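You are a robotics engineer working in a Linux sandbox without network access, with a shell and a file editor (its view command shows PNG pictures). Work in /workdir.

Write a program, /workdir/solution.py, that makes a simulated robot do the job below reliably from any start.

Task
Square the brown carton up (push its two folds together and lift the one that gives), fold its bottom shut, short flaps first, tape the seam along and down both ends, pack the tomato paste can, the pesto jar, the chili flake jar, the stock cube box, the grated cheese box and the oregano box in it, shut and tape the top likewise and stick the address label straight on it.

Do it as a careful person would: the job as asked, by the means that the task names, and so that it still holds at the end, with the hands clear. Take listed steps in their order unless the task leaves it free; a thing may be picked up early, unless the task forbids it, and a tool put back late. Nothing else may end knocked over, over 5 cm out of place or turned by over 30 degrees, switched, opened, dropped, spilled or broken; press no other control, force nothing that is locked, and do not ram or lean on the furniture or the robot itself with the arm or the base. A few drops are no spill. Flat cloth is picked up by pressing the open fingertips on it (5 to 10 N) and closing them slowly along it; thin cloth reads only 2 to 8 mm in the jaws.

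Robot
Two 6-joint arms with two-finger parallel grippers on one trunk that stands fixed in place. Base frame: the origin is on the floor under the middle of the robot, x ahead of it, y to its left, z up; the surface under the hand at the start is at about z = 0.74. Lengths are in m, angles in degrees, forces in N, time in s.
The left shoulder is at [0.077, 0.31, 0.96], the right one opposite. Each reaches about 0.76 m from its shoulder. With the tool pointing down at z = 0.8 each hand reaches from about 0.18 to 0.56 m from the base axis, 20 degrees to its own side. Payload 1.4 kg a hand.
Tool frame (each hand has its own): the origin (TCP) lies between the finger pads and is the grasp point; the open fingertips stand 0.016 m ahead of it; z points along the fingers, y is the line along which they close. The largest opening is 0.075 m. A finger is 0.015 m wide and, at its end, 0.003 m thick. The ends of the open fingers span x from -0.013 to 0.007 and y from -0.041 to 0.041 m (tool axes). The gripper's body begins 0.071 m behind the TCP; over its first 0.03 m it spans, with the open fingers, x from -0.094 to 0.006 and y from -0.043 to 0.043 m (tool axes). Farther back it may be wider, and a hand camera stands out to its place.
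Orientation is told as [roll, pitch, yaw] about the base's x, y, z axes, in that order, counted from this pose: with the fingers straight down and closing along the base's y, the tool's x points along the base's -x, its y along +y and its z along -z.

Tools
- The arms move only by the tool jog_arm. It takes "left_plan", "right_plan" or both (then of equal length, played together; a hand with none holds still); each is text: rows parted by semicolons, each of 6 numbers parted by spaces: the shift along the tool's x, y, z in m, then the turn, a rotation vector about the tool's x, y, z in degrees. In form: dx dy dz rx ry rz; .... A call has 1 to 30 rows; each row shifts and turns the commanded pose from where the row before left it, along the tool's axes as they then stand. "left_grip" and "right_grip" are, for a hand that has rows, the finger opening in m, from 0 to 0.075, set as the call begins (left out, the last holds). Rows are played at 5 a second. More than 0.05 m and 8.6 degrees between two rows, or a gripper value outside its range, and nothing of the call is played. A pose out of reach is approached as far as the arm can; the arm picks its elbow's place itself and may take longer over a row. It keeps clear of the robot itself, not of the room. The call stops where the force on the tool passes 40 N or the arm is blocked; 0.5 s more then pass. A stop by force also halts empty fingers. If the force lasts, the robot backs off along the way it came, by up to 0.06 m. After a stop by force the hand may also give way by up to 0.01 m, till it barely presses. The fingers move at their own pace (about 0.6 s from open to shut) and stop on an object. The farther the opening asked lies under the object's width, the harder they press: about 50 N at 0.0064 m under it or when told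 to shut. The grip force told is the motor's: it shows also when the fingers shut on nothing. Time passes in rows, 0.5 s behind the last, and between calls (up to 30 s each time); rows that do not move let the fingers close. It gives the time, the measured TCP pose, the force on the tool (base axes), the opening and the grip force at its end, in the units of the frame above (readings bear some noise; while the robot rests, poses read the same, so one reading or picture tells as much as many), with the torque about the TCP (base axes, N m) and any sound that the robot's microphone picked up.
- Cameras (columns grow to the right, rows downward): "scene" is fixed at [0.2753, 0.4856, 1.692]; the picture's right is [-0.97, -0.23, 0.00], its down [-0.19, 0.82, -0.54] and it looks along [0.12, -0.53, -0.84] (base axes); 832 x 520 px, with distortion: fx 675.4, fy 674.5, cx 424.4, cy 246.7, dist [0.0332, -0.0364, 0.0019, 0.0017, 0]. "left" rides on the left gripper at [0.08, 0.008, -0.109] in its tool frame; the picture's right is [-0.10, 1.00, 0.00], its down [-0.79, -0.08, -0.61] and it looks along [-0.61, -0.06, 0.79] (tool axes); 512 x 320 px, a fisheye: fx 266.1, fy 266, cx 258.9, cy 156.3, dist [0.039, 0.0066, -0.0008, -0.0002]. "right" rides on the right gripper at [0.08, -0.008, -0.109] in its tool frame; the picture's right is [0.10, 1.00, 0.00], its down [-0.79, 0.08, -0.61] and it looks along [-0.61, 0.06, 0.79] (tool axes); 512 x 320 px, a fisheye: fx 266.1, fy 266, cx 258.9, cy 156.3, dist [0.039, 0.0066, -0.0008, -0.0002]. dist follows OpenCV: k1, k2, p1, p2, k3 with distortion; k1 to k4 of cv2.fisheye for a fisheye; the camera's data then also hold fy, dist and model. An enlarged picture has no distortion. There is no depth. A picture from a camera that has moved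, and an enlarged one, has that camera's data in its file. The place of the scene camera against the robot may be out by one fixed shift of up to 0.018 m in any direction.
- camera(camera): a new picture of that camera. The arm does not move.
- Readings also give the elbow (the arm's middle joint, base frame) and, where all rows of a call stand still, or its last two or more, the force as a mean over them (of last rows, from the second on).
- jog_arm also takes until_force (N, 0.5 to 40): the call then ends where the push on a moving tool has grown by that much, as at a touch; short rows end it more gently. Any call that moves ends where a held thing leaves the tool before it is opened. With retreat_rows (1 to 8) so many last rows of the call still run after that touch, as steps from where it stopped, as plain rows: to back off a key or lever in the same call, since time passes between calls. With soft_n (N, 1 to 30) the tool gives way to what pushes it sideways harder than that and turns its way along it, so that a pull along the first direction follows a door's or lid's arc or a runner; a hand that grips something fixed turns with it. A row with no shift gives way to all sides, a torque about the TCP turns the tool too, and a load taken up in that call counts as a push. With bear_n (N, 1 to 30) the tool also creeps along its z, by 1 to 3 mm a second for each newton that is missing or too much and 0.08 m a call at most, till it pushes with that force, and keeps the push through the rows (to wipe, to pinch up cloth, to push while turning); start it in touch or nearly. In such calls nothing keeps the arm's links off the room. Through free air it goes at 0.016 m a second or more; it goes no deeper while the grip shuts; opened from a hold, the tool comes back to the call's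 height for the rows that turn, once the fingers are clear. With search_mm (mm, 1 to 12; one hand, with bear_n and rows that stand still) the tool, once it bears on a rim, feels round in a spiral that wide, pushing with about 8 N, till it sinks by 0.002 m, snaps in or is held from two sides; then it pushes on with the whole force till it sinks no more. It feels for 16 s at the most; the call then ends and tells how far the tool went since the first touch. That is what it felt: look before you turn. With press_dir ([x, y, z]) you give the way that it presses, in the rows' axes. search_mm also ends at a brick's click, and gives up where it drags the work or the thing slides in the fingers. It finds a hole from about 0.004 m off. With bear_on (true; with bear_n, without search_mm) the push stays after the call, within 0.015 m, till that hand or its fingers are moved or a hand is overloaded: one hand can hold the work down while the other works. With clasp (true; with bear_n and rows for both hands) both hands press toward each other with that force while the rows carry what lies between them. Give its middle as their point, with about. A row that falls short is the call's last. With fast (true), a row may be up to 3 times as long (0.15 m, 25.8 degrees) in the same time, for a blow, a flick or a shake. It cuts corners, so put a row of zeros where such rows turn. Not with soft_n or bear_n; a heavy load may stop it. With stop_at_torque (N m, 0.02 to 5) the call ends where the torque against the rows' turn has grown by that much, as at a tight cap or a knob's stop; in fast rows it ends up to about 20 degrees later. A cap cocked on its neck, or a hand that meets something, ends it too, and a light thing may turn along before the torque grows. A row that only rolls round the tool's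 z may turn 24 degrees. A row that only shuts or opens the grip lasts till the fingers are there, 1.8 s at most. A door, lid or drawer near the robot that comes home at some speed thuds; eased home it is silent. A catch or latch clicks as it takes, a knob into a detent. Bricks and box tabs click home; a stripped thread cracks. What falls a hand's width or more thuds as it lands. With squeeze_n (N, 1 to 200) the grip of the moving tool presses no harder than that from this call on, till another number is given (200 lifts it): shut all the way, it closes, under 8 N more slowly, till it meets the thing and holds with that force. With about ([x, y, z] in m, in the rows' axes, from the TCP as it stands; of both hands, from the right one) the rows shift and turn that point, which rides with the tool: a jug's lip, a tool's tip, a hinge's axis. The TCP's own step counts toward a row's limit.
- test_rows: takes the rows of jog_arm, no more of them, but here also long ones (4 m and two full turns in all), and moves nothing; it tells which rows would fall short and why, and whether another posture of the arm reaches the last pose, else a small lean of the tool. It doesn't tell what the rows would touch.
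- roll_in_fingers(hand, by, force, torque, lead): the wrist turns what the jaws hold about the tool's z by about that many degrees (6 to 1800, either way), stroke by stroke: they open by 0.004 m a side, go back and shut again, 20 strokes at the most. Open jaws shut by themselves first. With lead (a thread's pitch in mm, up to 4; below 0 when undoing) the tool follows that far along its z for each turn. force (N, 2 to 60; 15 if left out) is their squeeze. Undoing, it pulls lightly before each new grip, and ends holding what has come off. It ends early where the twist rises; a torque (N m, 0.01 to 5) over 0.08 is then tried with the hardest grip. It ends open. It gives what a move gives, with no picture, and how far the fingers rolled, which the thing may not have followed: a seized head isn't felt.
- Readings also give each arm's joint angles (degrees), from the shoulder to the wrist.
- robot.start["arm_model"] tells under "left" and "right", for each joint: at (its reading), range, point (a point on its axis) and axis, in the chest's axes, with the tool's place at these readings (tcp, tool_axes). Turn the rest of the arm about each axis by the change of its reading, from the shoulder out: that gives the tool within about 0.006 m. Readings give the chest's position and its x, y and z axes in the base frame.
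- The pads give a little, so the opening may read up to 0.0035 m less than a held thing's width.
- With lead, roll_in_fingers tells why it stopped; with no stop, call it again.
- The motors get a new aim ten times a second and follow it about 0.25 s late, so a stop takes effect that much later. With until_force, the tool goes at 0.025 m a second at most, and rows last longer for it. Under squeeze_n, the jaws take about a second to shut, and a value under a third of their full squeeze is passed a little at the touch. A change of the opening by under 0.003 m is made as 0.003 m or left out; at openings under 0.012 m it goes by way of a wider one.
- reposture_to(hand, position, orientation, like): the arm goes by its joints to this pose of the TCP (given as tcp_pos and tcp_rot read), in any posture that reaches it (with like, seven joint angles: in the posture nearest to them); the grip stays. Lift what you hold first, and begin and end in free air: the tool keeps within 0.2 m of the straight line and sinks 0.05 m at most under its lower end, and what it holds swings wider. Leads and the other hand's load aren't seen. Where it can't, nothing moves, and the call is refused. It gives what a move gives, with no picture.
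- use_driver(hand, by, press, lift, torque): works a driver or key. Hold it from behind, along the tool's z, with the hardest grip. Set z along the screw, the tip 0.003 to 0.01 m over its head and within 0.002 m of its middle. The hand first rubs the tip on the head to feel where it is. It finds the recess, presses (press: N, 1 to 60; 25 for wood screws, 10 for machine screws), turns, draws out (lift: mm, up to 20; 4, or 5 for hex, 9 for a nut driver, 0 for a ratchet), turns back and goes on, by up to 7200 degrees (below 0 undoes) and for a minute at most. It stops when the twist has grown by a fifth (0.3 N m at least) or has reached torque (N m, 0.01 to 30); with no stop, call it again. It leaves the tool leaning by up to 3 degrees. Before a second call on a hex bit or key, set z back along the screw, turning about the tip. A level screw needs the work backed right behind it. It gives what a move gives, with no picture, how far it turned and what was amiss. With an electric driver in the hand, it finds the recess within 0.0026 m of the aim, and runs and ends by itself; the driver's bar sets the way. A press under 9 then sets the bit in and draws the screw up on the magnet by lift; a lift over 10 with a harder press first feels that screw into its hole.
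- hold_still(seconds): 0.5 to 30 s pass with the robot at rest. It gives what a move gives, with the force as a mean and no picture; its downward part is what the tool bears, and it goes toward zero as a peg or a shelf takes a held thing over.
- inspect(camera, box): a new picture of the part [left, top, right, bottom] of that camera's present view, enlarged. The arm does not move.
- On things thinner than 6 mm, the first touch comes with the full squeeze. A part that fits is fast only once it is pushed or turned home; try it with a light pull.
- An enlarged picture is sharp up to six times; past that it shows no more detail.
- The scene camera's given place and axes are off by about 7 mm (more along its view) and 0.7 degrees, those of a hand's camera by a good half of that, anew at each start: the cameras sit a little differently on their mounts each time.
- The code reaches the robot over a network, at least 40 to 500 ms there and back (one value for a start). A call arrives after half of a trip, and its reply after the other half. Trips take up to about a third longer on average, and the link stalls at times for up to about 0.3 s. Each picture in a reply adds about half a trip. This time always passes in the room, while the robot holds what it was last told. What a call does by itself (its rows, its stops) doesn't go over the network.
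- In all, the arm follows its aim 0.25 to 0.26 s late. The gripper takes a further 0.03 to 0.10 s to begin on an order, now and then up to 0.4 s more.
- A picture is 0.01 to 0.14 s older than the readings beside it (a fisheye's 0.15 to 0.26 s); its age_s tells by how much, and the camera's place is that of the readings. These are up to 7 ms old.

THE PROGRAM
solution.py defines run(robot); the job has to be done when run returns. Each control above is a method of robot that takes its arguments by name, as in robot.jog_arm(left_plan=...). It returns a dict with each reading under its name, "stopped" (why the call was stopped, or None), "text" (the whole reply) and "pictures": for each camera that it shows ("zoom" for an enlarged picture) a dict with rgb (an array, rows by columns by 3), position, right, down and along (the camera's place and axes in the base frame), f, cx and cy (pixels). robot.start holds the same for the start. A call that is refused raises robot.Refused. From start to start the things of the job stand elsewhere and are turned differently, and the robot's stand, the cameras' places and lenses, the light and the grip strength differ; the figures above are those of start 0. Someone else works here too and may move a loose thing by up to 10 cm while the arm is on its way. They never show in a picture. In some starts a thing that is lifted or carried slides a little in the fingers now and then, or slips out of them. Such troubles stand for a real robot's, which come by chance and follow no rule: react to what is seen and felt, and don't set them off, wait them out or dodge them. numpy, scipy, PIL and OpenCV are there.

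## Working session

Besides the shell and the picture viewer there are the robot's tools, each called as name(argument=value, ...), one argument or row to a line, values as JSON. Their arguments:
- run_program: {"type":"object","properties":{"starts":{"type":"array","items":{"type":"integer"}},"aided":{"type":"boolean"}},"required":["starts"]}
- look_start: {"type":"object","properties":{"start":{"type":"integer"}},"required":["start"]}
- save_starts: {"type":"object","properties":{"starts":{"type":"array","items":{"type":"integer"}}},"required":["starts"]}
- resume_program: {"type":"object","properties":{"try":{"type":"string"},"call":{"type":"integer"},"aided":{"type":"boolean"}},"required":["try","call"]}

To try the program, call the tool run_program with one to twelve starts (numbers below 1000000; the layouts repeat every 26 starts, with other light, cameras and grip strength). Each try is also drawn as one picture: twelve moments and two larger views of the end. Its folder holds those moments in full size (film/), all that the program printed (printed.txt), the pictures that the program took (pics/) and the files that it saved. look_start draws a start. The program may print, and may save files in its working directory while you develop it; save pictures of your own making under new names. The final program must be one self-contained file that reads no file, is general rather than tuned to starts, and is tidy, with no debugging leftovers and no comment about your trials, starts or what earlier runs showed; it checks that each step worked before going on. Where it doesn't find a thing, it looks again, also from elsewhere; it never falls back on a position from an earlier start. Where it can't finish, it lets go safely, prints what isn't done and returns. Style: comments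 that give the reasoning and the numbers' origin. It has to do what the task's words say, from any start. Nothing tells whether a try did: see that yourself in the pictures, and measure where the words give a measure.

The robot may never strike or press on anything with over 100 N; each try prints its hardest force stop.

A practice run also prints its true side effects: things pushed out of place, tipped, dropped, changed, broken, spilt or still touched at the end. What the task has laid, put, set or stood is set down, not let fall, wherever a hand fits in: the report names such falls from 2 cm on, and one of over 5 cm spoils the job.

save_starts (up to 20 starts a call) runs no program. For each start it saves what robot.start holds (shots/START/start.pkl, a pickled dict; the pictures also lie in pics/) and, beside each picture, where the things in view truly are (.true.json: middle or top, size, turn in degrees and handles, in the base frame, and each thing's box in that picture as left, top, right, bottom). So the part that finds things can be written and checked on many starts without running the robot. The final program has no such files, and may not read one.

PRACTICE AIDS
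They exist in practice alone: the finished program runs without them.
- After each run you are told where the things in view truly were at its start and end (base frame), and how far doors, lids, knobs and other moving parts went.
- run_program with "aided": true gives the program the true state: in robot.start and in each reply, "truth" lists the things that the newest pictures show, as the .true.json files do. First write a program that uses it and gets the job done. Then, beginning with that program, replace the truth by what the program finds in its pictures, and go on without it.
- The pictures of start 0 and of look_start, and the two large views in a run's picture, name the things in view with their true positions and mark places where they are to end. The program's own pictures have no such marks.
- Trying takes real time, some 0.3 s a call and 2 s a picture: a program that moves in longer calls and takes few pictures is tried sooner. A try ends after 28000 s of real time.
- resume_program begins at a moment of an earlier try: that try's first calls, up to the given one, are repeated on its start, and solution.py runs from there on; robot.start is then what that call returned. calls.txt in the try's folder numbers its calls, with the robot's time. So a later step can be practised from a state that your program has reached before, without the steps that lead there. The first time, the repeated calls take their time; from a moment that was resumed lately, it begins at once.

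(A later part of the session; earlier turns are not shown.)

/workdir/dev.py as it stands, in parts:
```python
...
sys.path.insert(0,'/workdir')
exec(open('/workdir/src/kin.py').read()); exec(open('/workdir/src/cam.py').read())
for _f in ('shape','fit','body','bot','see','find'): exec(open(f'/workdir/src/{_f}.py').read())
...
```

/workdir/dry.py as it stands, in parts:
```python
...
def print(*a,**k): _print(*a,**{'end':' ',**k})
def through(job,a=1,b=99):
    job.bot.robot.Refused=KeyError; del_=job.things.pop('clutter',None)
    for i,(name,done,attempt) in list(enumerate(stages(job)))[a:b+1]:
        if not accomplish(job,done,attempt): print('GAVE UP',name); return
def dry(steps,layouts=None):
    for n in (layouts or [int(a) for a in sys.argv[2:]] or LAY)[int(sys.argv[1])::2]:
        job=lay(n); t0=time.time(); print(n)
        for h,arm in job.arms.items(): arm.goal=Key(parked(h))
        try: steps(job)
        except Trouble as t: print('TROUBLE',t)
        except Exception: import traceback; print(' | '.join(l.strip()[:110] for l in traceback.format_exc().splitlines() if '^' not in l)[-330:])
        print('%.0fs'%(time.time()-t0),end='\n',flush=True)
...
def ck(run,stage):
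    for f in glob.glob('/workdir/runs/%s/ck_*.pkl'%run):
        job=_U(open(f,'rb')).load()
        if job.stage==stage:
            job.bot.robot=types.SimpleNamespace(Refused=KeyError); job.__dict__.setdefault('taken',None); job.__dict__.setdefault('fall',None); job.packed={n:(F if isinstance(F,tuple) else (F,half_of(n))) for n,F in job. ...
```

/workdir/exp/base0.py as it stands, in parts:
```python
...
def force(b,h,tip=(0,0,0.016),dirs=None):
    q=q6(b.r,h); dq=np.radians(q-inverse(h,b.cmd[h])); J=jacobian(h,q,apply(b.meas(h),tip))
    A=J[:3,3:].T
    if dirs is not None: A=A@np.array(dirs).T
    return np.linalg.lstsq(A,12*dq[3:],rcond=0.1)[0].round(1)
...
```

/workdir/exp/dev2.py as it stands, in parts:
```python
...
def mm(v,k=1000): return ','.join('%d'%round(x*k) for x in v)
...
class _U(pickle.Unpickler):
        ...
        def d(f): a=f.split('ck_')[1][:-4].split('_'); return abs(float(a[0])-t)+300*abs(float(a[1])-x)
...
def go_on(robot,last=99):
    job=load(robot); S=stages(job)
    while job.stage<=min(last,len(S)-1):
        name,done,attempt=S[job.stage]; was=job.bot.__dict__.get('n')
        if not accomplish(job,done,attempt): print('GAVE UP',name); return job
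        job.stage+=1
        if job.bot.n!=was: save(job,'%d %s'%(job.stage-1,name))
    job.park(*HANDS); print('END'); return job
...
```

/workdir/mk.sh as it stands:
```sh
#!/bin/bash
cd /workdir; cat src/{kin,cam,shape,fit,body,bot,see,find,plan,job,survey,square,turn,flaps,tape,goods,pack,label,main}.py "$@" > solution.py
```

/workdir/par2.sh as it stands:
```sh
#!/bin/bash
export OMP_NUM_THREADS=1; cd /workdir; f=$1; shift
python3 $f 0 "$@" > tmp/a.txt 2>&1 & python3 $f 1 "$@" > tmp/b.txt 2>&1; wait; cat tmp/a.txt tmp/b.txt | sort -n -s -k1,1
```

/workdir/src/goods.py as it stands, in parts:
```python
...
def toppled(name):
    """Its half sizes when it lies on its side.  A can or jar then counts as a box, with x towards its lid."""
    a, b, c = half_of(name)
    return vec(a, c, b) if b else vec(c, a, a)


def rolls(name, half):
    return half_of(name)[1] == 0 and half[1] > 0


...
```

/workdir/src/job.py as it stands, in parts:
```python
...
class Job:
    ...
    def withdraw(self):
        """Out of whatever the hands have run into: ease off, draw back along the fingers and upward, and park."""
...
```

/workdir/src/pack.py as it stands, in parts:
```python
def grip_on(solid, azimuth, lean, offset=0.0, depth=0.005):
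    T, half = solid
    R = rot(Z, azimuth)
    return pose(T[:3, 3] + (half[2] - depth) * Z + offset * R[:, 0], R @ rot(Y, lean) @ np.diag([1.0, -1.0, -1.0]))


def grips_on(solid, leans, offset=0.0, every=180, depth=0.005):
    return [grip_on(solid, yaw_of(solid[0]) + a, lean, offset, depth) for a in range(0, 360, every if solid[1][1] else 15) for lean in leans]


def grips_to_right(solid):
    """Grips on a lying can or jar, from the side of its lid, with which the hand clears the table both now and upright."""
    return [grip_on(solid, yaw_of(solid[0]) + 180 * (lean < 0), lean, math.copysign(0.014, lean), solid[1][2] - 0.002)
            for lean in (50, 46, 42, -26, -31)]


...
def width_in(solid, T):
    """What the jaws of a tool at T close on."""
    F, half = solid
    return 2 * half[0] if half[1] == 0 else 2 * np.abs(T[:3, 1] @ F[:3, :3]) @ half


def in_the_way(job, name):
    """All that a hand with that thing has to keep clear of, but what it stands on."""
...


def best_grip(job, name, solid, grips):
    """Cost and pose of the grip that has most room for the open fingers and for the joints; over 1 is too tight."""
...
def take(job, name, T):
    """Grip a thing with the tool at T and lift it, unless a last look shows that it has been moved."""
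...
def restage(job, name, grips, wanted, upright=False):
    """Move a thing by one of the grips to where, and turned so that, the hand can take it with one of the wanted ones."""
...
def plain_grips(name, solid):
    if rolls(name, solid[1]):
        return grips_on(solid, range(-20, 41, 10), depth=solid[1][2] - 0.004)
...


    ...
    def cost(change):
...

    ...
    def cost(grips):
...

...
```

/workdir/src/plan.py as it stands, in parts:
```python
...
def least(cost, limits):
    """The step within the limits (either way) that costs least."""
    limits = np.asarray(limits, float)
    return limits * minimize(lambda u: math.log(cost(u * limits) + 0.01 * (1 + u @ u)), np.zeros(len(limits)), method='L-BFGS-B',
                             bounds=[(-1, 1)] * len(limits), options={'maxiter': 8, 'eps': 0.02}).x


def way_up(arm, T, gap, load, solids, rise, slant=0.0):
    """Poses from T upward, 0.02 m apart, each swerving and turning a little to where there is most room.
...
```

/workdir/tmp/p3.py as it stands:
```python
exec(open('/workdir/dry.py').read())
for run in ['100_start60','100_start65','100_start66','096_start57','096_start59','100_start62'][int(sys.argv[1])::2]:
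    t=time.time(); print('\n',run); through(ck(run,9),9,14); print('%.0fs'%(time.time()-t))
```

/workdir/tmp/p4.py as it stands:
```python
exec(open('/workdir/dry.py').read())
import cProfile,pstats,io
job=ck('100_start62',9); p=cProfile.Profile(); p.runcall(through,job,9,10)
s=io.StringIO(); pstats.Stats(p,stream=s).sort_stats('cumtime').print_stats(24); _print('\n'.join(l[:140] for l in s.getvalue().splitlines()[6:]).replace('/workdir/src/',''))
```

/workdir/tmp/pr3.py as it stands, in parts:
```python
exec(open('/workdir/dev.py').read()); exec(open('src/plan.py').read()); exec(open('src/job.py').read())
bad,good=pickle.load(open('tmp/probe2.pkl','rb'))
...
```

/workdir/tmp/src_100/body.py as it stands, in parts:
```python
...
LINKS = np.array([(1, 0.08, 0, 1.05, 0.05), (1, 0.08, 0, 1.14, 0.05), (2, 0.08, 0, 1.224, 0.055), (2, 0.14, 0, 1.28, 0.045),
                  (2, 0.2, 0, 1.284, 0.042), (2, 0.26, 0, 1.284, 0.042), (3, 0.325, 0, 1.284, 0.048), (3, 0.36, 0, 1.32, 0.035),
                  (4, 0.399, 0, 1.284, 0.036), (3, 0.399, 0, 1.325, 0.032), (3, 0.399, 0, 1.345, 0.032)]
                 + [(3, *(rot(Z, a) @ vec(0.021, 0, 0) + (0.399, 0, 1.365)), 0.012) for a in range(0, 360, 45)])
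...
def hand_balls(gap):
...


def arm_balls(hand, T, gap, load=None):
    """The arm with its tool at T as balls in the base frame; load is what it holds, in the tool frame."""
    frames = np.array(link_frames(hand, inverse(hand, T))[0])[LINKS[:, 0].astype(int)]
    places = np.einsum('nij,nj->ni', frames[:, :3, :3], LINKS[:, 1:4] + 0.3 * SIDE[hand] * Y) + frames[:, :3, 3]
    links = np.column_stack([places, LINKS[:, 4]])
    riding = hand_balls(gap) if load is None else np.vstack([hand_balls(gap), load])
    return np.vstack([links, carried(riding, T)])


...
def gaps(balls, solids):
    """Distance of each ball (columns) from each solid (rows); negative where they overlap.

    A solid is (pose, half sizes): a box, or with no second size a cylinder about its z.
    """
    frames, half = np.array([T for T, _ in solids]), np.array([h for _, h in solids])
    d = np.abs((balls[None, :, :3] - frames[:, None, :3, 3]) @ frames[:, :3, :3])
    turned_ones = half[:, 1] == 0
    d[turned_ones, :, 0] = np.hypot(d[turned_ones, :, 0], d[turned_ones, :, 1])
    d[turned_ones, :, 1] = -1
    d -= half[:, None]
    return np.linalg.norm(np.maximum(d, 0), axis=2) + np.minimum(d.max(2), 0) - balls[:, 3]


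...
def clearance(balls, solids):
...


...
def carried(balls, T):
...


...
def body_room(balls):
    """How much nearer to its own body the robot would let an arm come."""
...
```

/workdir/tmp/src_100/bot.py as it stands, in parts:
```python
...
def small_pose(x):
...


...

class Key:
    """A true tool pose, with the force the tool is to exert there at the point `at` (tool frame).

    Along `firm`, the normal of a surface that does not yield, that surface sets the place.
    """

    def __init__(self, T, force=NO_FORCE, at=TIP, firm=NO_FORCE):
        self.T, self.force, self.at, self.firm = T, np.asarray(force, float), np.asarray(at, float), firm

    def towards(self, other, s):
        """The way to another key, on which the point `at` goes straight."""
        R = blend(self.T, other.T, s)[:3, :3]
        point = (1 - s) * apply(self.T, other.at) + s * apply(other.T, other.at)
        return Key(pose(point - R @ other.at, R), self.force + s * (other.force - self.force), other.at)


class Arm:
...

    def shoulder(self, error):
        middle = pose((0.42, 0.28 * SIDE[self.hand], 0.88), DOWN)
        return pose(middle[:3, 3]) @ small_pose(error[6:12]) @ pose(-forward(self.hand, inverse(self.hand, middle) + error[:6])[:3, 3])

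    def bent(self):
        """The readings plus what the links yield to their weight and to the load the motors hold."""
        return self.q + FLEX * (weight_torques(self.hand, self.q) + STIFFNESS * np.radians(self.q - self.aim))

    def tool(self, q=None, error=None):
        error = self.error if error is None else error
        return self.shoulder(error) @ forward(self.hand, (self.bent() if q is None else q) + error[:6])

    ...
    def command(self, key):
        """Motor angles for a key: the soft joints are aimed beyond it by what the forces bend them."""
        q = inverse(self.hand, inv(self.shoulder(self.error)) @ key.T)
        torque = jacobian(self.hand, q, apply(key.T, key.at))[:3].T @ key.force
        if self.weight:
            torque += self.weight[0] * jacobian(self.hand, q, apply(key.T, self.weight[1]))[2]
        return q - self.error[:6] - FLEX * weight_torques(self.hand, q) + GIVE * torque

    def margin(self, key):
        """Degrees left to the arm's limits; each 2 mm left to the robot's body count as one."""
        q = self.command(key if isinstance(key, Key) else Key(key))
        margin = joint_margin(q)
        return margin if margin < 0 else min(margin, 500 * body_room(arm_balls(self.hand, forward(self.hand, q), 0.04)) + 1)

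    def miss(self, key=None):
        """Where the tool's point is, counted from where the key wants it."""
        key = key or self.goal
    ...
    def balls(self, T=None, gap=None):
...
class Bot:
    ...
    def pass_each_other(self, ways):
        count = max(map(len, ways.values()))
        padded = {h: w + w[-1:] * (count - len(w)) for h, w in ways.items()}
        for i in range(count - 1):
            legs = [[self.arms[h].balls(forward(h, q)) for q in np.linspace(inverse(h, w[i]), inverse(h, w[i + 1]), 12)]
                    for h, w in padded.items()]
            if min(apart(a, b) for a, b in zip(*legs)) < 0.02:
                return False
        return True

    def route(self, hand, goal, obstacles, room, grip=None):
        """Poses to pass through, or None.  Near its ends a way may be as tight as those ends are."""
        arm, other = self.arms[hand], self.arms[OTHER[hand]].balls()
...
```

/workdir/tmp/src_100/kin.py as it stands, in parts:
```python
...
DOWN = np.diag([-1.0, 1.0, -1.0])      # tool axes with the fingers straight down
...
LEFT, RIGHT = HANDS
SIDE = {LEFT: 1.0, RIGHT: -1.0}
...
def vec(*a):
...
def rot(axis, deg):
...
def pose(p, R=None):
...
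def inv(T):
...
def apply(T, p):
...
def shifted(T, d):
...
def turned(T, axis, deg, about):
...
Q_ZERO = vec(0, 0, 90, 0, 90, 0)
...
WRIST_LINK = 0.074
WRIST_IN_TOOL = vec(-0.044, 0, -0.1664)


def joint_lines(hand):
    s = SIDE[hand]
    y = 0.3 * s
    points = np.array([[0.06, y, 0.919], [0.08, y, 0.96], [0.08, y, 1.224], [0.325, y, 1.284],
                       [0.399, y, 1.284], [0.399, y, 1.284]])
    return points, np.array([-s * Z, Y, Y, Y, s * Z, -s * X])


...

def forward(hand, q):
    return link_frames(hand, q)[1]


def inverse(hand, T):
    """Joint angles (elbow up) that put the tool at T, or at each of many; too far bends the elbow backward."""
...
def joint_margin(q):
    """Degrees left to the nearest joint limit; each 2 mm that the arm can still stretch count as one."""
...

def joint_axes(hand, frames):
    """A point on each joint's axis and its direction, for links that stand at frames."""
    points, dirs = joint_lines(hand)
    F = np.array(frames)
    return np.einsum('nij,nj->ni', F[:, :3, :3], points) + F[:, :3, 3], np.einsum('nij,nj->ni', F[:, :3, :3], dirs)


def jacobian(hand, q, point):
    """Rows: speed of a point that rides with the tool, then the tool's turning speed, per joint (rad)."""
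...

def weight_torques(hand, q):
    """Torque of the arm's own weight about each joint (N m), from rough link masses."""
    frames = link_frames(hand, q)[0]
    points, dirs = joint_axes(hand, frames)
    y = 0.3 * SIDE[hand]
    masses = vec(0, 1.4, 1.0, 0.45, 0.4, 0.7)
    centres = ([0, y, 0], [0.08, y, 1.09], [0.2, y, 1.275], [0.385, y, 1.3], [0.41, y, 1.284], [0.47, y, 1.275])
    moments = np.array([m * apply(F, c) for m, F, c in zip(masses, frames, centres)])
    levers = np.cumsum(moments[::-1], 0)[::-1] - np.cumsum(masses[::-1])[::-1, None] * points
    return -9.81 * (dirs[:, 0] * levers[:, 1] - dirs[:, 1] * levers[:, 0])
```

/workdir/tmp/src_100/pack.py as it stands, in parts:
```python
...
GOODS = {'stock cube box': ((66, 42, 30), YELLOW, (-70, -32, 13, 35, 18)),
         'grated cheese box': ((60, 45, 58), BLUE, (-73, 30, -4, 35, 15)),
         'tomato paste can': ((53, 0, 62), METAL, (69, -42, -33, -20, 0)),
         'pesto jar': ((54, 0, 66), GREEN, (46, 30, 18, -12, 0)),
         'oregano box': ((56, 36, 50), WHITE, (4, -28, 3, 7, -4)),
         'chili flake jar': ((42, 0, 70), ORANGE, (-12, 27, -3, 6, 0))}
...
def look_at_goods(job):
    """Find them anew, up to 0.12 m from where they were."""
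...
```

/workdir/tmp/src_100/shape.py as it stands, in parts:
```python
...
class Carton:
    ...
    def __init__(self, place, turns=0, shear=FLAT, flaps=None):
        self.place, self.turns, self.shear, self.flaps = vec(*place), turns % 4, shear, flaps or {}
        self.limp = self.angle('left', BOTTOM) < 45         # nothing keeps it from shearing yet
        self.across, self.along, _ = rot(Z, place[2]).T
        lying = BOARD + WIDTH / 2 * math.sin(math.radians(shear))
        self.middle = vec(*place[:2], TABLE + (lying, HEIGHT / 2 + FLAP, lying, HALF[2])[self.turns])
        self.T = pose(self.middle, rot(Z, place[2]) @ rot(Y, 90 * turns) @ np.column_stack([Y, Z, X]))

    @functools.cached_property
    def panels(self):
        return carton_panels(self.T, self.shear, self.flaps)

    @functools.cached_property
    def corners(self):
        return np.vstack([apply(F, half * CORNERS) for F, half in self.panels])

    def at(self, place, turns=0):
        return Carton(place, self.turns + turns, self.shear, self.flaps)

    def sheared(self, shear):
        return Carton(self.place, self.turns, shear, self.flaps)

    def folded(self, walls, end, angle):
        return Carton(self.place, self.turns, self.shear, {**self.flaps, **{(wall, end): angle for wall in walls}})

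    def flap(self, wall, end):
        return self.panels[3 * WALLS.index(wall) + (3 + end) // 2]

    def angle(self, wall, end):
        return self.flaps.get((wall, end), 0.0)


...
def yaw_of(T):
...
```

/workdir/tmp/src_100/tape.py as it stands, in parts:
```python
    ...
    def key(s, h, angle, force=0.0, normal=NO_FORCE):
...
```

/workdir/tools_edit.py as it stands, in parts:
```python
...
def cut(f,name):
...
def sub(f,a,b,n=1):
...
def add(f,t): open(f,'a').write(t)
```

```bash
cd /workdir && sed -n '112,119p' src/kin.py; cat > tmp/e.py <<'EOF'
from tools_edit import *
f='src/kin.py'
cut(f,'link_frames'); cut(f,'weight_torques')
sub(f,"def joint_lines(hand):","@functools.cache\ndef joint_lines(hand):")
sub(f,"    return T\n\ndef blend","    return T\n\n\ndef blend")
sub(f,"def forward(hand, q):",'''@functools.cache
def twists(hand):
    """Each joint's motion as a 4 by 4 matrix K, so that a turn by a moves the link by 1 + sin(a) K + (1 - cos(a)) K K."""
    K = np.zeros((6, 4, 4))
    for twist, point, axis in zip(K, *joint_lines(hand)):
        twist[:3] = np.column_stack([np.cross(np.eye(3), axis), np.cross(point, axis)])
    return K, K @ K, pose([0.5654, 0.3 * SIDE[hand], 1.24], np.column_stack([-Z, Y, X]))


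def link_frames(hand, q):
    """How each of the six links has moved from the zero posture, and the tool's pose."""
    (K, KK, tool), angles = twists(hand), np.radians(q - Q_ZERO)[:, None, None]
    frames = np.eye(4) + np.sin(angles) * K + (1 - np.cos(angles)) * KK
    for i in range(1, 6):
        frames[i] = frames[i - 1] @ frames[i]
    return frames, frames[5] @ tool


def forward(hand, q):''')
sub(f,"    F = np.array(frames)\n    return np.einsum('nij,nj->ni', F[:, :3, :3], points) + F[:, :3, 3], np.einsum('nij,nj->ni', F[:, :3, :3], dirs)",
"    return each_moved(frames, points), np.einsum('nij,nj->ni', frames[:, :3, :3], dirs)")
sub(f,"def joint_axes(hand, frames):","""def each_moved(frames, points):
    return np.einsum('nij,nj->ni', frames[:, :3, :3], points) + frames[:, :3, 3]


def joint_axes(hand, frames):""")
add(f,'''def weight_torques(hand, q):
    """Torque of the arm's own weight about each joint (N m)."""
    frames = link_frames(hand, q)[0]
    points, dirs = joint_axes(hand, frames)
    moments = MASSES[:, None] * each_moved(frames, MASS_CENTRES + 0.3 * SIDE[hand] * Y)
    levers = np.cumsum(moments[::-1], 0)[::-1] - np.cumsum(MASSES[::-1])[::-1, None] * points
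    return -9.81 * (dirs[:, 0] * levers[:, 1] - dirs[:, 1] * levers[:, 0])
''')
sub(f,"WRIST_IN_TOOL = vec(-0.044, 0, -0.1664)\n","""WRIST_IN_TOOL = vec(-0.044, 0, -0.1664)
MASSES = vec(0, 1.4, 1.0, 0.45, 0.4, 0.7)       # of the links, guessed from their sizes
MASS_CENTRES = vec([0, 0, 0], [0.08, 0, 1.09], [0.2, 0, 1.275], [0.385, 0, 1.3], [0.41, 0, 1.284], [0.47, 0, 1.275])
""")
f='src/body.py'
sub(f,"""    frames = np.array(link_frames(hand, inverse(hand, T))[0])[LINKS[:, 0].astype(int)]
    places = np.einsum('nij,nj->ni', frames[:, :3, :3], LINKS[:, 1:4] + 0.3 * SIDE[hand] * Y) + frames[:, :3, 3]
    links = np.column_stack([places, LINKS[:, 4]])
    riding = hand_balls(gap) if load is None else np.vstack([hand_balls(gap), load])
    return np.vstack([links, carried(riding, T)])
""","""    riding = hand_balls(gap) if load is None else np.vstack([hand_balls(gap), load])
    return np.vstack([link_balls(hand, link_frames(hand, inverse(hand, T))[0]), carried(riding, T)])
""")
sub(f,"def arm_balls(","""def link_balls(hand, frames):
    return np.column_stack([each_moved(frames[LINKS[:, 0].astype(int)], LINKS[:, 1:4] + 0.3 * SIDE[hand] * Y), LINKS[:, 4]])


def arm_balls(""")
sub(f,"""    return np.linalg.norm(np.maximum(d, 0), axis=2) + np.minimum(d.max(2), 0) - balls[:, 3]""",
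"""    outside = np.maximum(d, 0)
    return np.sqrt(np.einsum('sbi,sbi->sb', outside, outside)) + np.minimum(np.maximum(np.maximum(d[..., 0], d[..., 1]), d[..., 2]), 0) - balls[:, 3]""")
f='src/bot.py'
sub(f,'''    def shoulder(self, error):
        middle = pose((0.42, 0.28 * SIDE[self.hand], 0.88), DOWN)
        return pose(middle[:3, 3]) @ small_pose(error[6:12]) @ pose(-forward(self.hand, inverse(self.hand, middle) + error[:6])[:3, 3])

''','')
sub(f,"class Key:",'''@functools.lru_cache(16)
def shoulder(hand, error):
    middle = pose((0.42, 0.28 * SIDE[hand], 0.88), DOWN)
    return pose(middle[:3, 3]) @ small_pose(error[6:12]) @ pose(-forward(hand, inverse(hand, middle) + error[:6])[:3, 3])


class Key:''')
sub(f,"return self.shoulder(error) @","return shoulder(self.hand, tuple(error)) @")
sub(f,"inv(self.shoulder(self.error)) @ key.T)","inv(shoulder(self.hand, tuple(self.error))) @ key.T)")
sub(f,"        torque = jacobian(self.hand, q, apply(key.T, key.at))[:3].T @ key.force\n","        torque = jacobian(self.hand, q, apply(key.T, key.at))[:3].T @ key.force if key.force.any() else np.zeros(6)\n")
sub(f,"""        margin = joint_margin(q)
        return margin if margin < 0 else min(margin, 500 * body_room(arm_balls(self.hand, forward(self.hand, q), 0.04)) + 1)""",
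"""        margin = joint_margin(q)
        if margin < 0:
            return margin
        frames, T = link_frames(self.hand, q)
        return min(margin, 500 * body_room(np.vstack([link_balls(self.hand, frames), carried(hand_balls(0.04), T)])) + 1)""")
sub('src/plan.py',"options={'maxiter': 8, 'eps': 0.02}","options={'maxiter': 6, 'maxls': 4, 'ftol': 0.003, 'eps': 0.02}")
EOF
python3 tmp/e.py; grep -n "\.shoulder(\|link_frames" src/*.py | grep -v "^src/kin"; python3 - <<'EOF'
import numpy as np
a={};b={}
exec(open('/workdir/src/kin.py').read(),a); exec(open('/workdir/tmp/src_100/kin.py').read(),b)
q=np.array([10,20,80,30,70,40.])
for h in ('left','right'): print(np.abs(a['forward'](h,q)-b['forward'](h,q)).max(), np.abs(a['weight_torques'](h,q)-b['weight_torques'](h,q)).max())
EOF
sed -i 's/cumtime/tottime/; s/print_stats(24)/print_stats(12)/' tmp/p4.py; OMP_NUM_THREADS=1 python3 tmp/p4.py
```

```text
    y = 0.3 * s
    points = np.array([[0.06, y, 0.919], [0.08, y, 0.96], [0.08, y, 1.224], [0.325, y, 1.284],
                       [0.399, y, 1.284], [0.399, y, 1.284]])
    return points, np.array([-s * Z, Y, Y, Y, s * Z, -s * X])


def link_frames(hand, q):
    """How each of the six links has moved from the zero posture, and the tool's pose."""
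src/body.py:40:    frames = np.array(link_frames(hand, inverse(hand, T))[0])[LINKS[:, 0].astype(int)]
src/bot.py:66:        return self.shoulder(error) @ forward(self.hand, (self.bent() if q is None else q) + error[:6])
src/bot.py:74:        q = inverse(self.hand, inv(self.shoulder(self.error)) @ key.T)Traceback (most recent call last):
  File "/workdir/tmp/e.py", line 5, in <module>
    sub(f,"    return T\n\ndef blend","    return T\n\n\ndef blend")
    ~~~^^^^^^^^^^^^^^^^^^^^^^^^^^^^^^^^^^^^^^^^^^^^^^^^^^^^^^^^^^^^^
  File "/workdir/tools_edit.py", line 6, in sub
    s=open(f).read(); assert a in s,(f,a); open(f,'w').write(s.replace(a,b) if n==0 else s.replace(a,b,n))
                             ^^^^^^
AssertionError: ('src/kin.py', '    return T\n\ndef blend')
Traceback (most recent call last):
  File "<stdin>", line 5, in <module>
  File "<string>", line 120, in forward
NameError: name 'link_frames' is not defined
Traceback (most recent call last):
  File "/workdir/tmp/p4.py", line 3, in <module>
    job=ck('100_start62',9); p=cProfile.Profile(); p.runcall(through,job,9,10)
                                                   ~~~~~~~~~^^^^^^^^^^^^^^^^^^
  File "<string>", line 43, in through
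  File "/workdir/src/main.py", line 50, in accomplish
    attempt()
    ~~~~~~~^^
  File "/workdir/src/main.py", line 31, in <lambda>
    *(('pack the ' + name, lambda name=name: name in job.packed, lambda: pack(job, by_the_goods())) for name in GOODS),
                                                                         ~~~~^^^^^^^^^^^^^^^^^^^^^
  File "/workdir/src/pack.py", line 198, in pack
    look_at_goods(job)
    ~~~~~~~~~~~~~^^^^^
  File "/workdir/src/goods.py", line 98, in look_at_goods
    views = job.look(LEFT, area(low, high, TABLE + 0.05), 3, (0, -0.2, -1))
  File "<string>", line 24, in <lambda>
  File "/workdir/src/job.py", line 118, in look
    self.arms[OTHER[hand]].balls())}, {hand: OPEN}, rest=2)
    ~~~~~~~~~~~~~~~~~~~~~~~~~~~~^^
  File "/workdir/src/bot.py", line 96, in balls
    return arm_balls(self.hand, self.goal.T if T is None else T, self.gap if gap is None else gap, self.load)
  File "/workdir/src/body.py", line 40, in arm_balls
    frames = np.array(link_frames(hand, inverse(hand, T))[0])[LINKS[:, 0].astype(int)]
                      ^^^^^^^^^^^
NameError: name 'link_frames' is not defined
```

```bash
cd /workdir && cp tmp/src_100/kin.py src/kin.py && sed -i '/sub(f,"    return T\\n\\ndef blend"/d' tmp/e.py && python3 tmp/e.py; grep -n "\.shoulder(" src/*.py; python3 - <<'EOF'
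import numpy as np
a={};b={}
exec(open('/workdir/src/kin.py').read(),a); exec(open('/workdir/tmp/src_100/kin.py').read(),b)
q=np.array([10,20,80,30,70,40.])
for h in ('left','right'): print(np.abs(a['forward'](h,q)-b['forward'](h,q)).max(), np.abs(a['weight_torques'](h,q)-b['weight_torques'](h,q)).max())
EOF
OMP_NUM_THREADS=1 python3 tmp/p4.py 2>&1 | tail -20
```

```text
1.1102230246251565e-16 1.7763568394002505e-15
1.1102230246251565e-16 1.7763568394002505e-15
pack_n (34,6,0) 2.00; 0.8 pack_n (34,6,0) 2.00; 1.0     15534    1.338    0.000    1.661    0.000 body.py:52(gaps)
     9429    0.423    0.000    0.551    0.000 kin.py:143(inverse)
    17427    0.338    0.000    0.382    0.000 kin.py:130(link_frames)
    43775    0.287    0.000    0.287    0.000 {built-in method numpy._core._multiarray_umath.c_einsum}
     6051    0.179    0.000    0.179    0.000 {built-in method scipy.spatial._distance_pybind.cdist_euclidean}
    38021    0.129    0.000    0.143    0.000 kin.py:66(apply)
    17296    0.122    0.000    0.122    0.000 {Rodrigues}
    70533    0.101    0.000    0.103    0.000 {built-in method numpy.array}
     6051    0.091    0.000    0.318    0.000 body.py:87(apart)
    46784    0.086    0.000    0.086    0.000 {method 'reduce' of 'numpy.ufunc' objects}
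    20870    0.078    0.000    0.138    0.000 kin.py:170(each_moved)
```

```bash
cd /workdir && cat > tmp/p5.py <<'EOF'
exec(open('/workdir/dry.py').read())
_put=put
def put(job,name,solid,T,check=None):
    global least
    arm=job.arms[LEFT]; w=width_in(solid,T); S=in_the_way(job,name); keep=least; out=[]
    for o in ({'maxiter': 8, 'eps': 0.02},{'maxiter': 6, 'maxls': 4, 'ftol': 0.003, 'eps': 0.02}):
        least=lambda cost,l: np.array(l)*minimize(lambda u: math.log(cost(u*l)+0.01*(1+u@u)),np.zeros(len(l)),method='L-BFGS-B',bounds=[(-1,1)]*len(l),options=o).x
        way=way_up(arm,T,w,arm.load,S,0.2); out.append('%.1f/%.1f m%.0f'%(*[1000*min(clearance(arm.balls(F,w),S) for F in W) for W in (way[:1],way[1:])],min(arm.margin(F) for F in way)))
    least=keep; print(name[:4],*out,'|')
    return _put(job,name,solid,T,check)
trace=lambda *a:None
for run in ['100_start60','096_start57'][int(sys.argv[1])::2]:
    t=time.time(); print('\n',run); through(ck(run,9),9,14); print('%.0fs'%(time.time()-t))
EOF
./par2.sh tmp/p5.py
cat > exp/t3.py <<'EOF'
def lay_down(job,name,rng):
    solid=job.things[name]; best=(np.inf,)
    for a in (rng.permutation(24)*15 if solid[1][1]==0 else (90,270)):
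        for lean in (-44,-40,56,60):
            T=grip_on(solid,yaw_of(solid[0])+a,lean,0,0.018); h=toppled(name)
            F=turned(T,T[:3,1],90*np.sign(lean),solid[0][:3,3])
            if F[2,2]>0: F=turned(T,T[:3,1],-90*np.sign(lean),solid[0][:3,3])
            F=shifted(F,(h[2]-solid[1][2])*Z); up=(F@inv(T))[:3,2]
            there=pose(solid[0][:3,3]+(h[2]-solid[1][2])*Z,rot(Z,math.degrees(math.atan2(up[1],up[0])) if solid[1][1]==0 else yaw_of(solid[0]))),h
            c=max(best_grip(job,name,solid,[T])[0],best_grip(job,name,there,[F])[0])+rng.random()*0.4
            best=min(best,(c,T,there,F),key=first)
    print('lay',name,'%.2f'%best[0],'yaw %.0f'%yaw_of(best[2][0]))
    if best[0]<1.6: take(job,name,best[1]); put(job,name,*best[2:])
def report(job):
    for n in GOODS: print('   ',n[:5],mm(job.things[n][0][:3,3]),'%.0f'%yaw_of(job.things[n][0]),mm(job.things[n][1],2000),'true',mm(job.bot.truth[n]['centre']),job.bot.truth[n].get('yaw'))
@guarded
def run(robot):
    job=go_on(robot,0); rng=np.random.default_rng(int(1000*job.table_edge))
    for name in ('chili flake jar','tomato paste can','pesto jar','oregano box','grated cheese box'):
        try: lay_down(job,name,rng)
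        except Trouble as t: print('T',t); job.withdraw()
    report(job); job.fall=job.things['goods board'][0][:2,3]; look_at_goods(job); report(job)
    print('cloth',job.things.get('cloth',[np.eye(4)])[0][:3,3],job.bot.truth.get('blue t-shirt',{}).get('centre'))
    for name in ('chili flake jar','tomato paste can','pesto jar'):
        try:
            if rolls(name,job.things[name][1]):
                if best_grip(job,name,job.things[name],grips_to_right(job.things[name]))[0]>1: restage(job,name,plain_grips(name,job.things[name]),grips_to_right)
                restage(job,name,grips_to_right(job.things[name]),lambda s:grips_on(s,[0]),upright=True)
        except Trouble as t: print('T',t); job.withdraw()
    job.fall=None; look_at_goods(job); report(job)
EOF
./mk.sh exp/dev2.py exp/t3.py; python3 -c "import solution"
```

```text
 096_start57 stoc 11.8/16.2 m30 11.8/16.2 m30 | grat 7.3/13.8 m27 7.3/15.4 m27 | toma 9.4/21.0 m24 9.4/21.0 m24 | pest 4.8/16.0 m13 4.8/14.5 m13 | oreg 36.2/42.4 m57 36.2/42.3 m57 | oreg 8.3/11.4 m19 8.3/11.6 m19 | chil 10.4/10.0 m18 10.4/9.4 m19 | 24s 
 100_start60 stoc 18.1/37.3 m28 18.1/37.3 m28 | stoc 13.5/16.3 m28 13.5/16.3 m28 | grat 7.7/14.5 m24 7.7/14.5 m24 | toma 11.2/20.9 m24 11.2/20.8 m24 | pest 5.7/15.2 m11 5.7/14.6 m11 | oreg 8.7/11.2 m14 8.7/11.4 m14 | chil 10.9/10.4 m17 10.9/10.4 m17 | 25s 
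```

run_program(
  starts=[56,60,61],
  aided=true,
)

```text
start 56: the program ran to its end; ended at 260 s after 112 calls; force stops 0; side effects: none; picture: runs/101_start56/film.png
truly, at the start (base frame, m): tomato paste can middle [0.588, 0.262, 0.78], turned 90.0 degrees; brown carton inside top [0.445, 0.06, 0.828], turned -90.0 degrees; pesto jar middle [0.49, 0.254, 0.782], turned 95.0 degrees; chili flake jar middle [0.392, 0.246, 0.784], turned 100.0 degrees; stock cube box middle [0.58, 0.362, 0.764], turned 94.0 degrees; grated cheese box middle [0.482, 0.354, 0.778], turned 99.0 degrees; oregano box middle [0.384, 0.346, 0.774], turned 93.0 degrees; address label middle [0.604, -0.345, 0.815], turned -90.0 degrees; brown carton back bottom flap middle [0.396, -0.11, 0.752], turned to 0.0 degrees (shut 90.0, open 0.0); brown carton front bottom flap middle [0.396, 0.06, 0.742], turned to 0.0 degrees (shut 90.0, open 0.0); brown carton left bottom flap middle [0.4, 0.095, 0.749], turned to 0.0 degrees (shut 90.0, open 0.0); brown carton back wall middle [0.49, -0.11, 0.752], turned to 178.0 degrees (shut 90.0, open 0.0); brown carton left wall middle [0.49, 0.095, 0.749], turned to 2.0 degrees (shut 90.0, open 0.0); brown carton back top flap middle [0.584, -0.11, 0.752], turned to 0.0 degrees (shut 90.0, open 0.0); brown carton front top flap middle [0.584, 0.06, 0.742], turned to 0.0 degrees (shut 90.0, open 0.0); brown carton left top flap middle [0.58, 0.095, 0.749], turned to 0.0 degrees (shut 90.0, open 0.0)
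truly, at the end (base frame, m): tomato paste can middle [0.588, 0.262, 0.78], turned 90.0 degrees; brown carton inside top [0.445, 0.06, 0.828], turned -90.0 degrees; pesto jar middle [0.486, 0.254, 0.776], turned -1.0 degrees; chili flake jar middle [0.422, 0.241, 0.784], turned 105.0 degrees; stock cube box middle [0.58, 0.362, 0.764], turned 94.0 degrees; grated cheese box middle [0.482, 0.354, 0.778], turned 99.0 degrees; oregano box middle [0.384, 0.346, 0.774], turned 93.0 degrees; address label middle [0.604, -0.345, 0.815], turned -90.0 degrees; goods board middle [0.486, 0.304, 0.744], turned 95.0 degrees; red tape gun middle [0.42, -0.435, 0.778], turned 90.0 degrees; packing board middle [0.42, -0.435, 0.744], turned -90.0 degrees; blue t-shirt middle [0.697, 0.555, 0.784], its own corners (two of the hem, then the upper outer ends) [[0.809, 0.558, 0.743], [0.695, 0.555, 0.741], [0.797, 0.626, 0.741], [0.773, 0.495, 0.741]], the middle of its top edge [0.574, 0.586, 0.743], 12% lying open; brown carton left bottom flap middle [0.4, 0.095, 0.749], turned to 0.0 degrees (shut 90.0, open 0.0); brown carton left wall middle [0.49, 0.095, 0.749], turned to 2.0 degrees (shut 90.0, open 0.0); brown carton left top flap middle [0.58, 0.095, 0.749], turned to 0.0 degrees (shut 90.0, open 0.0); brown carton front bottom flap middle [0.396, 0.06, 0.742], turned to 0.0 degrees (shut 90.0, open 0.0)
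truly, parts that move: brown carton back bottom flap turns from 90 (shut) to 0 (open) degrees: 0 at the start, 0 to 0 on the way, 0 at the end; brown carton front bottom flap turns from 90 (shut) to 0 (open) degrees: 0 at the start, 0 to 0 on the way, 0 at the end; brown carton left bottom flap turns from 90 (shut) to 0 (open) degrees: 0 at the start, 0 to 0 on the way, 0 at the end; brown carton back wall turns from 90 (shut) to 0 (open) degrees: 178 at the start, 178 to 178 on the way, 178 at the end; brown carton left wall turns from 90 (shut) to 0 (open) degrees: 2 at the start, 2 to 2 on the way, 2 at the end; brown carton back top flap turns from 90 (shut) to 0 (open) degrees: 0 at the start, 0 to 0 on the way, 0 at the end; brown carton front top flap turns from 90 (shut) to 0 (open) degrees: 0 at the start, 0 to 0 on the way, 0 at the end; brown carton left top flap turns from 90 (shut) to 0 (open) degrees: 0 at the start, 0 to 0 on the way, 0 at the end

start 60: the program ran to its end; ended at 228 s after 90 calls; force stops 0; side effects: none; picture: runs/101_start60/film.png
truly, at the start (base frame, m): brown carton middle [0.49, -0.107, 0.742], turned -98.0 degrees; tomato paste can middle [0.621, 0.135, 0.78], turned 86.0 degrees; brown carton inside top [0.446, -0.101, 0.828], turned -98.0 degrees; pesto jar middle [0.523, 0.133, 0.782], turned 91.0 degrees; chili flake jar middle [0.425, 0.131, 0.784], turned 96.0 degrees; stock cube box middle [0.619, 0.235, 0.764], turned 90.0 degrees; grated cheese box middle [0.521, 0.233, 0.778], turned 95.0 degrees; oregano box middle [0.423, 0.231, 0.774], turned 89.0 degrees; address label middle [0.568, -0.47, 0.815], turned -89.0 degrees; brown carton front bottom flap middle [0.397, -0.094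, 0.742], turned to 0.0 degrees (shut 90.0, open 0.0); brown carton left bottom flap middle [0.406, -0.06, 0.749], turned to 0.0 degrees (shut 90.0, open 0.0); brown carton back bottom flap middle [0.374, -0.263, 0.752], turned to 0.0 degrees (shut 90.0, open 0.0); brown carton right bottom flap middle [0.374, -0.298, 0.745], turned to -0.0 degrees (shut 90.0, open 0.0); brown carton left wall middle [0.495, -0.072, 0.749], turned to 2.0 degrees (shut 90.0, open 0.0); brown carton back wall middle [0.467, -0.275, 0.752], turned to 178.0 degrees (shut 90.0, open 0.0); brown carton left top flap middle [0.584, -0.084, 0.749], turned to 0.0 degrees (shut 90.0, open 0.0)
truly, at the end (base frame, m): brown carton middle [0.49, -0.107, 0.742], turned -98.0 degrees; tomato paste can middle [0.621, 0.135, 0.78], turned 86.0 degrees; brown carton inside top [0.446, -0.101, 0.828], turned -98.0 degrees; pesto jar middle [0.523, 0.133, 0.782], turned 91.0 degrees; chili flake jar middle [0.428, 0.132, 0.77], turned 166.0 degrees; stock cube box middle [0.619, 0.235, 0.764], turned 90.0 degrees; grated cheese box middle [0.521, 0.233, 0.778], turned 95.0 degrees; oregano box middle [0.423, 0.231, 0.774], turned 89.0 degrees; address label middle [0.568, -0.47, 0.815], turned -89.0 degrees; goods board middle [0.522, 0.183, 0.744], turned 91.0 degrees; blue t-shirt middle [0.698, 0.404, 0.784], its own corners (two of the hem, then the upper outer ends) [[0.809, 0.408, 0.743], [0.695, 0.405, 0.741], [0.798, 0.475, 0.741], [0.773, 0.345, 0.741]], the middle of its top edge [0.575, 0.436, 0.743], 12% lying open; brown carton right bottom flap middle [0.374, -0.298, 0.745], turned to -0.0 degrees (shut 90.0, open 0.0); red tape gun middle [0.416, -0.614, 0.778], turned 90.0 degrees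; brown carton back bottom flap middle [0.374, -0.263, 0.752], turned to 0.0 degrees (shut 90.0, open 0.0); brown carton back wall middle [0.467, -0.275, 0.752], turned to 178.0 degrees (shut 90.0, open 0.0); packing board middle [0.416, -0.613, 0.744], turned -90.0 degrees
truly, parts that move: brown carton front bottom flap turns from 90 (shut) to 0 (open) degrees: 0 at the start, 0 to 0 on the way, 0 at the end; brown carton left bottom flap turns from 90 (shut) to 0 (open) degrees: 0 at the start, 0 to 0 on the way, 0 at the end; brown carton back bottom flap turns from 90 (shut) to 0 (open) degrees: 0 at the start, 0 to 0 on the way, 0 at the end; brown carton right bottom flap turns from 90 (shut) to 0 (open) degrees: -0 at the start, -0 to -0 on the way, -0 at the end; brown carton left wall turns from 90 (shut) to 0 (open) degrees: 2 at the start, 2 to 2 on the way, 2 at the end; brown carton back wall turns from 90 (shut) to 0 (open) degrees: 178 at the start, 178 to 178 on the way, 178 at the end; brown carton left top flap turns from 90 (shut) to 0 (open) degrees: 0 at the start, 0 to 0 on the way, 0 at the end; brown carton back top flap turns from 90 (shut) to 0 (open) degrees: 0 at the start, 0 to 0 on the way, 0 at the end

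start 61: the program ran to its end; ended at 277 s after 128 calls; force stops 0; side effects: none; picture: runs/101_start61/film.png
truly, at the start (base frame, m): brown carton middle [0.481, -0.006, 0.742], turned -71.0 degrees; tomato paste can middle [0.365, 0.324, 0.78], turned -99.0 degrees; brown carton inside top [0.439, -0.02, 0.828], turned -71.0 degrees; pesto jar middle [0.463, 0.316, 0.782], turned -94.0 degrees; chili flake jar middle [0.56, 0.309, 0.784], turned -89.0 degrees; stock cube box middle [0.357, 0.224, 0.764], turned -95.0 degrees; grated cheese box middle [0.455, 0.217, 0.778], turned -90.0 degrees; oregano box middle [0.553, 0.209, 0.774], turned -96.0 degrees; address label middle [0.573, -0.378, 0.815], turned -72.0 degrees; brown carton left bottom flap middle [0.384, -0.002, 0.749], turned to 0.0 degrees (shut 90.0, open 0.0); brown carton front bottom flap middle [0.392, -0.036, 0.742], turned to 0.0 degrees (shut 90.0, open 0.0); goods board middle [0.459, 0.267, 0.744], turned -94.0 degrees; brown carton left wall middle [0.47, 0.028, 0.749], turned to 2.0 degrees (shut 90.0, open 0.0); brown carton back bottom flap middle [0.447, -0.197, 0.752], turned to 0.0 degrees (shut 90.0, open 0.0); brown carton back wall middle [0.536, -0.167, 0.752], turned to 178.0 degrees (shut 90.0, open 0.0); brown carton left top flap middle [0.555, 0.057, 0.749], turned to 0.0 degrees (shut 90.0, open 0.0)
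truly, at the end (base frame, m): brown carton middle [0.481, -0.006, 0.742], turned -71.0 degrees; tomato paste can middle [0.367, 0.327, 0.776], turned -15.0 degrees; brown carton inside top [0.439, -0.02, 0.828], turned -71.0 degrees; pesto jar middle [0.462, 0.32, 0.776], turned 179.0 degrees; chili flake jar middle [0.56, 0.309, 0.784], turned -89.0 degrees; stock cube box middle [0.357, 0.224, 0.764], turned -95.0 degrees; grated cheese box middle [0.455, 0.217, 0.778], turned -90.0 degrees; oregano box middle [0.553, 0.209, 0.774], turned -96.0 degrees; address label middle [0.573, -0.378, 0.815], turned -72.0 degrees; goods board middle [0.459, 0.267, 0.744], turned -94.0 degrees; blue t-shirt middle [0.647, 0.505, 0.784], its own corners (two of the hem, then the upper outer ends) [[0.759, 0.508, 0.743], [0.645, 0.505, 0.741], [0.747, 0.576, 0.741], [0.723, 0.445, 0.741]], the middle of its top edge [0.524, 0.536, 0.743], 12% lying open; red tape gun middle [0.389, -0.48, 0.778], turned 75.0 degrees; packing board middle [0.389, -0.479, 0.744], turned -105.0 degrees; brown carton left top flap middle [0.555, 0.057, 0.749], turned to 0.0 degrees (shut 90.0, open 0.0); brown carton left wall middle [0.47, 0.028, 0.749], turned to 2.0 degrees (shut 90.0, open 0.0); brown carton right bottom flap middle [0.462, -0.229, 0.745], turned to -0.0 degrees (shut 90.0, open 0.0)
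truly, parts that move: brown carton left bottom flap turns from 90 (shut) to 0 (open) degrees: 0 at the start, 0 to 0 on the way, 0 at the end; brown carton front bottom flap turns from 90 (shut) to 0 (open) degrees: 0 at the start, 0 to 0 on the way, 0 at the end; brown carton left wall turns from 90 (shut) to 0 (open) degrees: 2 at the start, 2 to 2 on the way, 2 at the end; brown carton back bottom flap turns from 90 (shut) to 0 (open) degrees: 0 at the start, 0 to 0 on the way, 0 at the end; brown carton back wall turns from 90 (shut) to 0 (open) degrees: 178 at the start, 178 to 178 on the way, 178 at the end; brown carton left top flap turns from 90 (shut) to 0 (open) degrees: 0 at the start, 0 to 0 on the way, 0 at the end; brown carton right bottom flap turns from 90 (shut) to 0 (open) degrees: -0 at the start, -0 to -0 on the way, -0 at the end; brown carton front top flap turns from 90 (shut) to 0 (open) degrees: 0 at the start, 0 to 0 on the way, 0 at the end
```

```bash
cd /workdir && for d in runs/101_*; do echo "#$d"; tail -n +2 $d/out.txt | sed 's/\[glance \(...\)[a-z]* /[\1 /g; s/ (\([-0-9.e]*,\)\{2\}[-0-9.e]*)$//' | cut -c1-170 | awk '/grip|put /{printf "%s ",$0; next}{print}'; done
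```

```text
#runs/101_start56
END
lay chili flake jar 0.63 yaw 90
[chi 3 d0,-6]T the chili flake jar is no longer where it was
lay tomato paste can 7232.30 yaw 90
lay pesto jar 0.80 yaw 90
[pes 66 d0,-2]70 grip -0.4 78 put -0.4 lay oregano box 123.71 yaw 92
lay grated cheese box 7234.96 yaw 99
    stock 579,366,764 93 66,42,30 true 580,362,764 94.0
    grate 482,359,778 99 60,45,58 true 482,354,778 99.0
    tomat 588,267,780 -0 53,0,62 true 588,262,780 90.0
    pesto 489,259,776 90 66,54,54 true 486,254,776 -1.0
    orega 384,351,774 92 56,36,50 true 384,346,774 93.0
    chili 393,249,784 -0 42,0,70 true 422,241,784 105.0
== fall: call 96 t 196 cpu 21
96 locate chili 0.55767226 (0.18760496,0.20382236)
[chili 55 e0,5]96 locate grate 0.64828414 (0.32366163,0.3056663)
[grated 64 e0,4]96 locate pesto 0.14434493 (0.3506755,0.29076496)
[pesto 29 e1,0]96 locate stock 0.6605966 (0.35882103,0.49463928)
[stock 66 e-1,4]96 locate tomat 0.4698915 (0.1267675,0.14205045)
[tomato 46 e0,5]96 locate orega 0.7382892 (0.3091673,0.31968373)
[oregano 73 e0,5]    stock 579,366,764 92 66,42,30 true 580,362,764 94.0
    grate 482,358,778 99 60,45,58 true 482,354,778 99.0
    tomat 588,267,780 -0 53,0,62 true 588,262,780 90.0
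    pesto 487,254,776 90 66,54,54 true 486,254,776 -1.0
    orega 384,351,774 92 56,36,50 true 384,346,774 93.0
    chili 422,246,784 0 42,0,70 true 422,241,784 105.0
cloth [0.712 0.552 0.78 ] [0.697, 0.555, 0.784]
96 restage pesto jar 3.23 0.0811
T the hand finds no room to take the pesto jar
[chili 58 e2,6][grated 62 e1,3]112 locate pesto 0.20685136 (0.35001546,0.3219887)
[pesto 29 e1,2][stock 62 e0,6][tomato 40 e4,2][oregano 74 e1,4]    stock 580,368,764 92 66,42,30 true 580,362,764 94.0
    grate 483,357,778 99 60,45,58 true 482,354,778 99.0
    tomat 592,264,780 -0 53,0,62 true 588,262,780 90.0
    pesto 487,256,776 90 66,54,54 true 486,254,776 -1.0
    orega 385,350,774 92 56,36,50 true 384,346,774 93.0
    chili 424,247,784 0 42,0,70 true 422,241,784 105.0
#runs/101_start60
END
lay chili flake jar 0.86 yaw -105
[chi 49 d-2,0]59 grip -1.4 67 put -1.4 lay tomato paste can 7232.82 yaw 60
lay pesto jar 2.09 yaw -105
lay oregano box 124.83 yaw 90
lay grated cheese box 7235.13 yaw 97
    stock 619,239,764 90 66,42,30 true 619,235,764 90.0
    grate 523,235,778 97 60,45,58 true 521,233,778 95.0
    tomat 622,138,780 -0 53,0,62 true 621,135,780 86.0
    pesto 524,134,782 0 54,0,66 true 523,133,782 91.0
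    orega 424,232,774 90 56,36,50 true 423,231,774 89.0
    chili 429,134,770 -105 70,42,42 true 428,132,770 166.0
== fall: call 84 t 186 cpu 20
84 locate chili 0.3084064 (0.23132955,0.23617347)
[chili 30 e4,24]84 locate grate 0.55449367 (0.2983574,0.27844307)
[grated 55 e1,2]84 locate pesto 0.58247286 (0.36211622,0.29307348)
[pesto 58 e0,2]84 locate stock 0.59979594 (0.37159017,0.4170908)
[stock 59 e0,3]84 locate tomat 0.4309678 (0.11163143,0.1296889)
[tomato 43 e0,3]84 locate orega 0.72377086 (0.34950322,0.3847049)
[oregano 72 e1,1]    stock 619,238,764 91 66,42,30 true 619,235,764 90.0
    grate 522,235,778 94 60,45,58 true 521,233,778 95.0
    tomat 621,138,780 -0 53,0,62 true 621,135,780 86.0
    pesto 523,135,782 0 54,0,66 true 523,133,782 91.0
    orega 424,232,774 89 56,36,50 true 423,231,774 89.0
    chili 432,156,784 0 42,0,70 true 428,132,770 166.0
cloth [0. 0. 0.] [0.698, 0.404, 0.784]
[chili 34 e3,24][grated 53 e1,2][pesto 53 e0,5][stock 57 e0,3][tomato 37 e3,2][oregano 71 e1,1]    stock 619,238,764 91 66,42,30 true 619,235,764 90.0
    grate 522,235,778 94 60,45,58 true 521,233,778 95.0
    tomat 624,137,780 -0 53,0,62 true 621,135,780 86.0
    pesto 523,138,782 -0 54,0,66 true 523,133,782 91.0
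    orega 424,232,774 90 56,36,50 true 423,231,774 89.0
    chili 431,156,784 -0 42,0,70 true 428,132,770 166.0
#runs/101_start61
END
lay chili flake jar 207.96 yaw 90
lay tomato paste can 0.71 yaw -105
[tom 44 d-2,1]60 grip -0.8 68 put -0.8 lay pesto jar 1.21 yaw -90
[pes 70 d-2,-2]76 grip -0.7 84 put -0.7 lay oregano box 7235.43 yaw 82
lay grated cheese box 7234.64 yaw 89
    stock 358,228,764 83 66,42,30 true 357,224,764 -95.0
    grate 455,221,778 89 60,45,58 true 455,217,778 -90.0
    tomat 365,327,776 -105 62,53,53 true 367,327,776 -15.0
    pesto 463,321,776 -90 66,54,54 true 462,320,776 179.0
    orega 552,214,774 82 56,36,50 true 553,209,774 -96.0
    chili 559,313,784 0 42,0,70 true 560,309,784 -89.0
== fall: call 100 t 196 cpu 22
100 locate chili 0.6163609 (0.24125683,0.22701782)
[chili 61 e-2,2]100 locate grate 0.6731851 (0.36730972,0.3536221)
[grated 67 e0,2]100 locate pesto 0.119899474 (0.35417622,0.31035376)
[pesto 30 e1,7]100 locate stock 0.5347279 (0.23454258,0.35714015)
[stock 53 e0,3]100 locate tomat 0.13790077 (0.34780127,0.31828788)
[tomato 29 e-1,3]100 locate orega 0.5388224 (0.41347712,0.38710386)
[oregano 53 e-1,3]    stock 357,227,764 86 66,42,30 true 357,224,764 -95.0
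    grate 455,219,778 89 60,45,58 true 455,217,778 -90.0
    tomat 366,330,776 70 62,53,53 true 367,327,776 -15.0
    pesto 463,327,776 -90 66,54,54 true 462,320,776 179.0
    orega 552,212,774 83 56,36,50 true 553,209,774 -96.0
    chili 558,311,784 0 42,0,70 true 560,309,784 -89.0
cloth [0.661 0.499 0.78 ] [0.647, 0.505, 0.784]
100 restage tomato paste can 0.0404 0.129
[tom 16 d6,6]T the tomato paste can is no longer where it was
111 restage pesto jar 0.196 0.359
[pes 20 d-1,-1]T the pesto jar is no longer where it was
[chili 60 e-1,6][grated 64 e0,3]128 locate pesto 0.18102485 (0.40772113,0.3630616)
[pesto 34 e1,6][stock 55 e1,4]128 locate tomat 0.14936125 (0.3212865,0.31689647)
[tomato 27 e1,8][oregano 48 e-1,4]    stock 358,228,764 86 66,42,30 true 357,224,764 -95.0
    grate 455,220,778 90 60,45,58 true 455,217,778 -90.0
    tomat 368,335,776 70 62,53,53 true 367,327,776 -15.0
    pesto 463,326,776 -90 66,54,54 true 462,320,776 179.0
    orega 552,213,774 82 56,36,50 true 553,209,774 -96.0
    chili 559,315,784 0 42,0,70 true 560,309,784 -89.0
```

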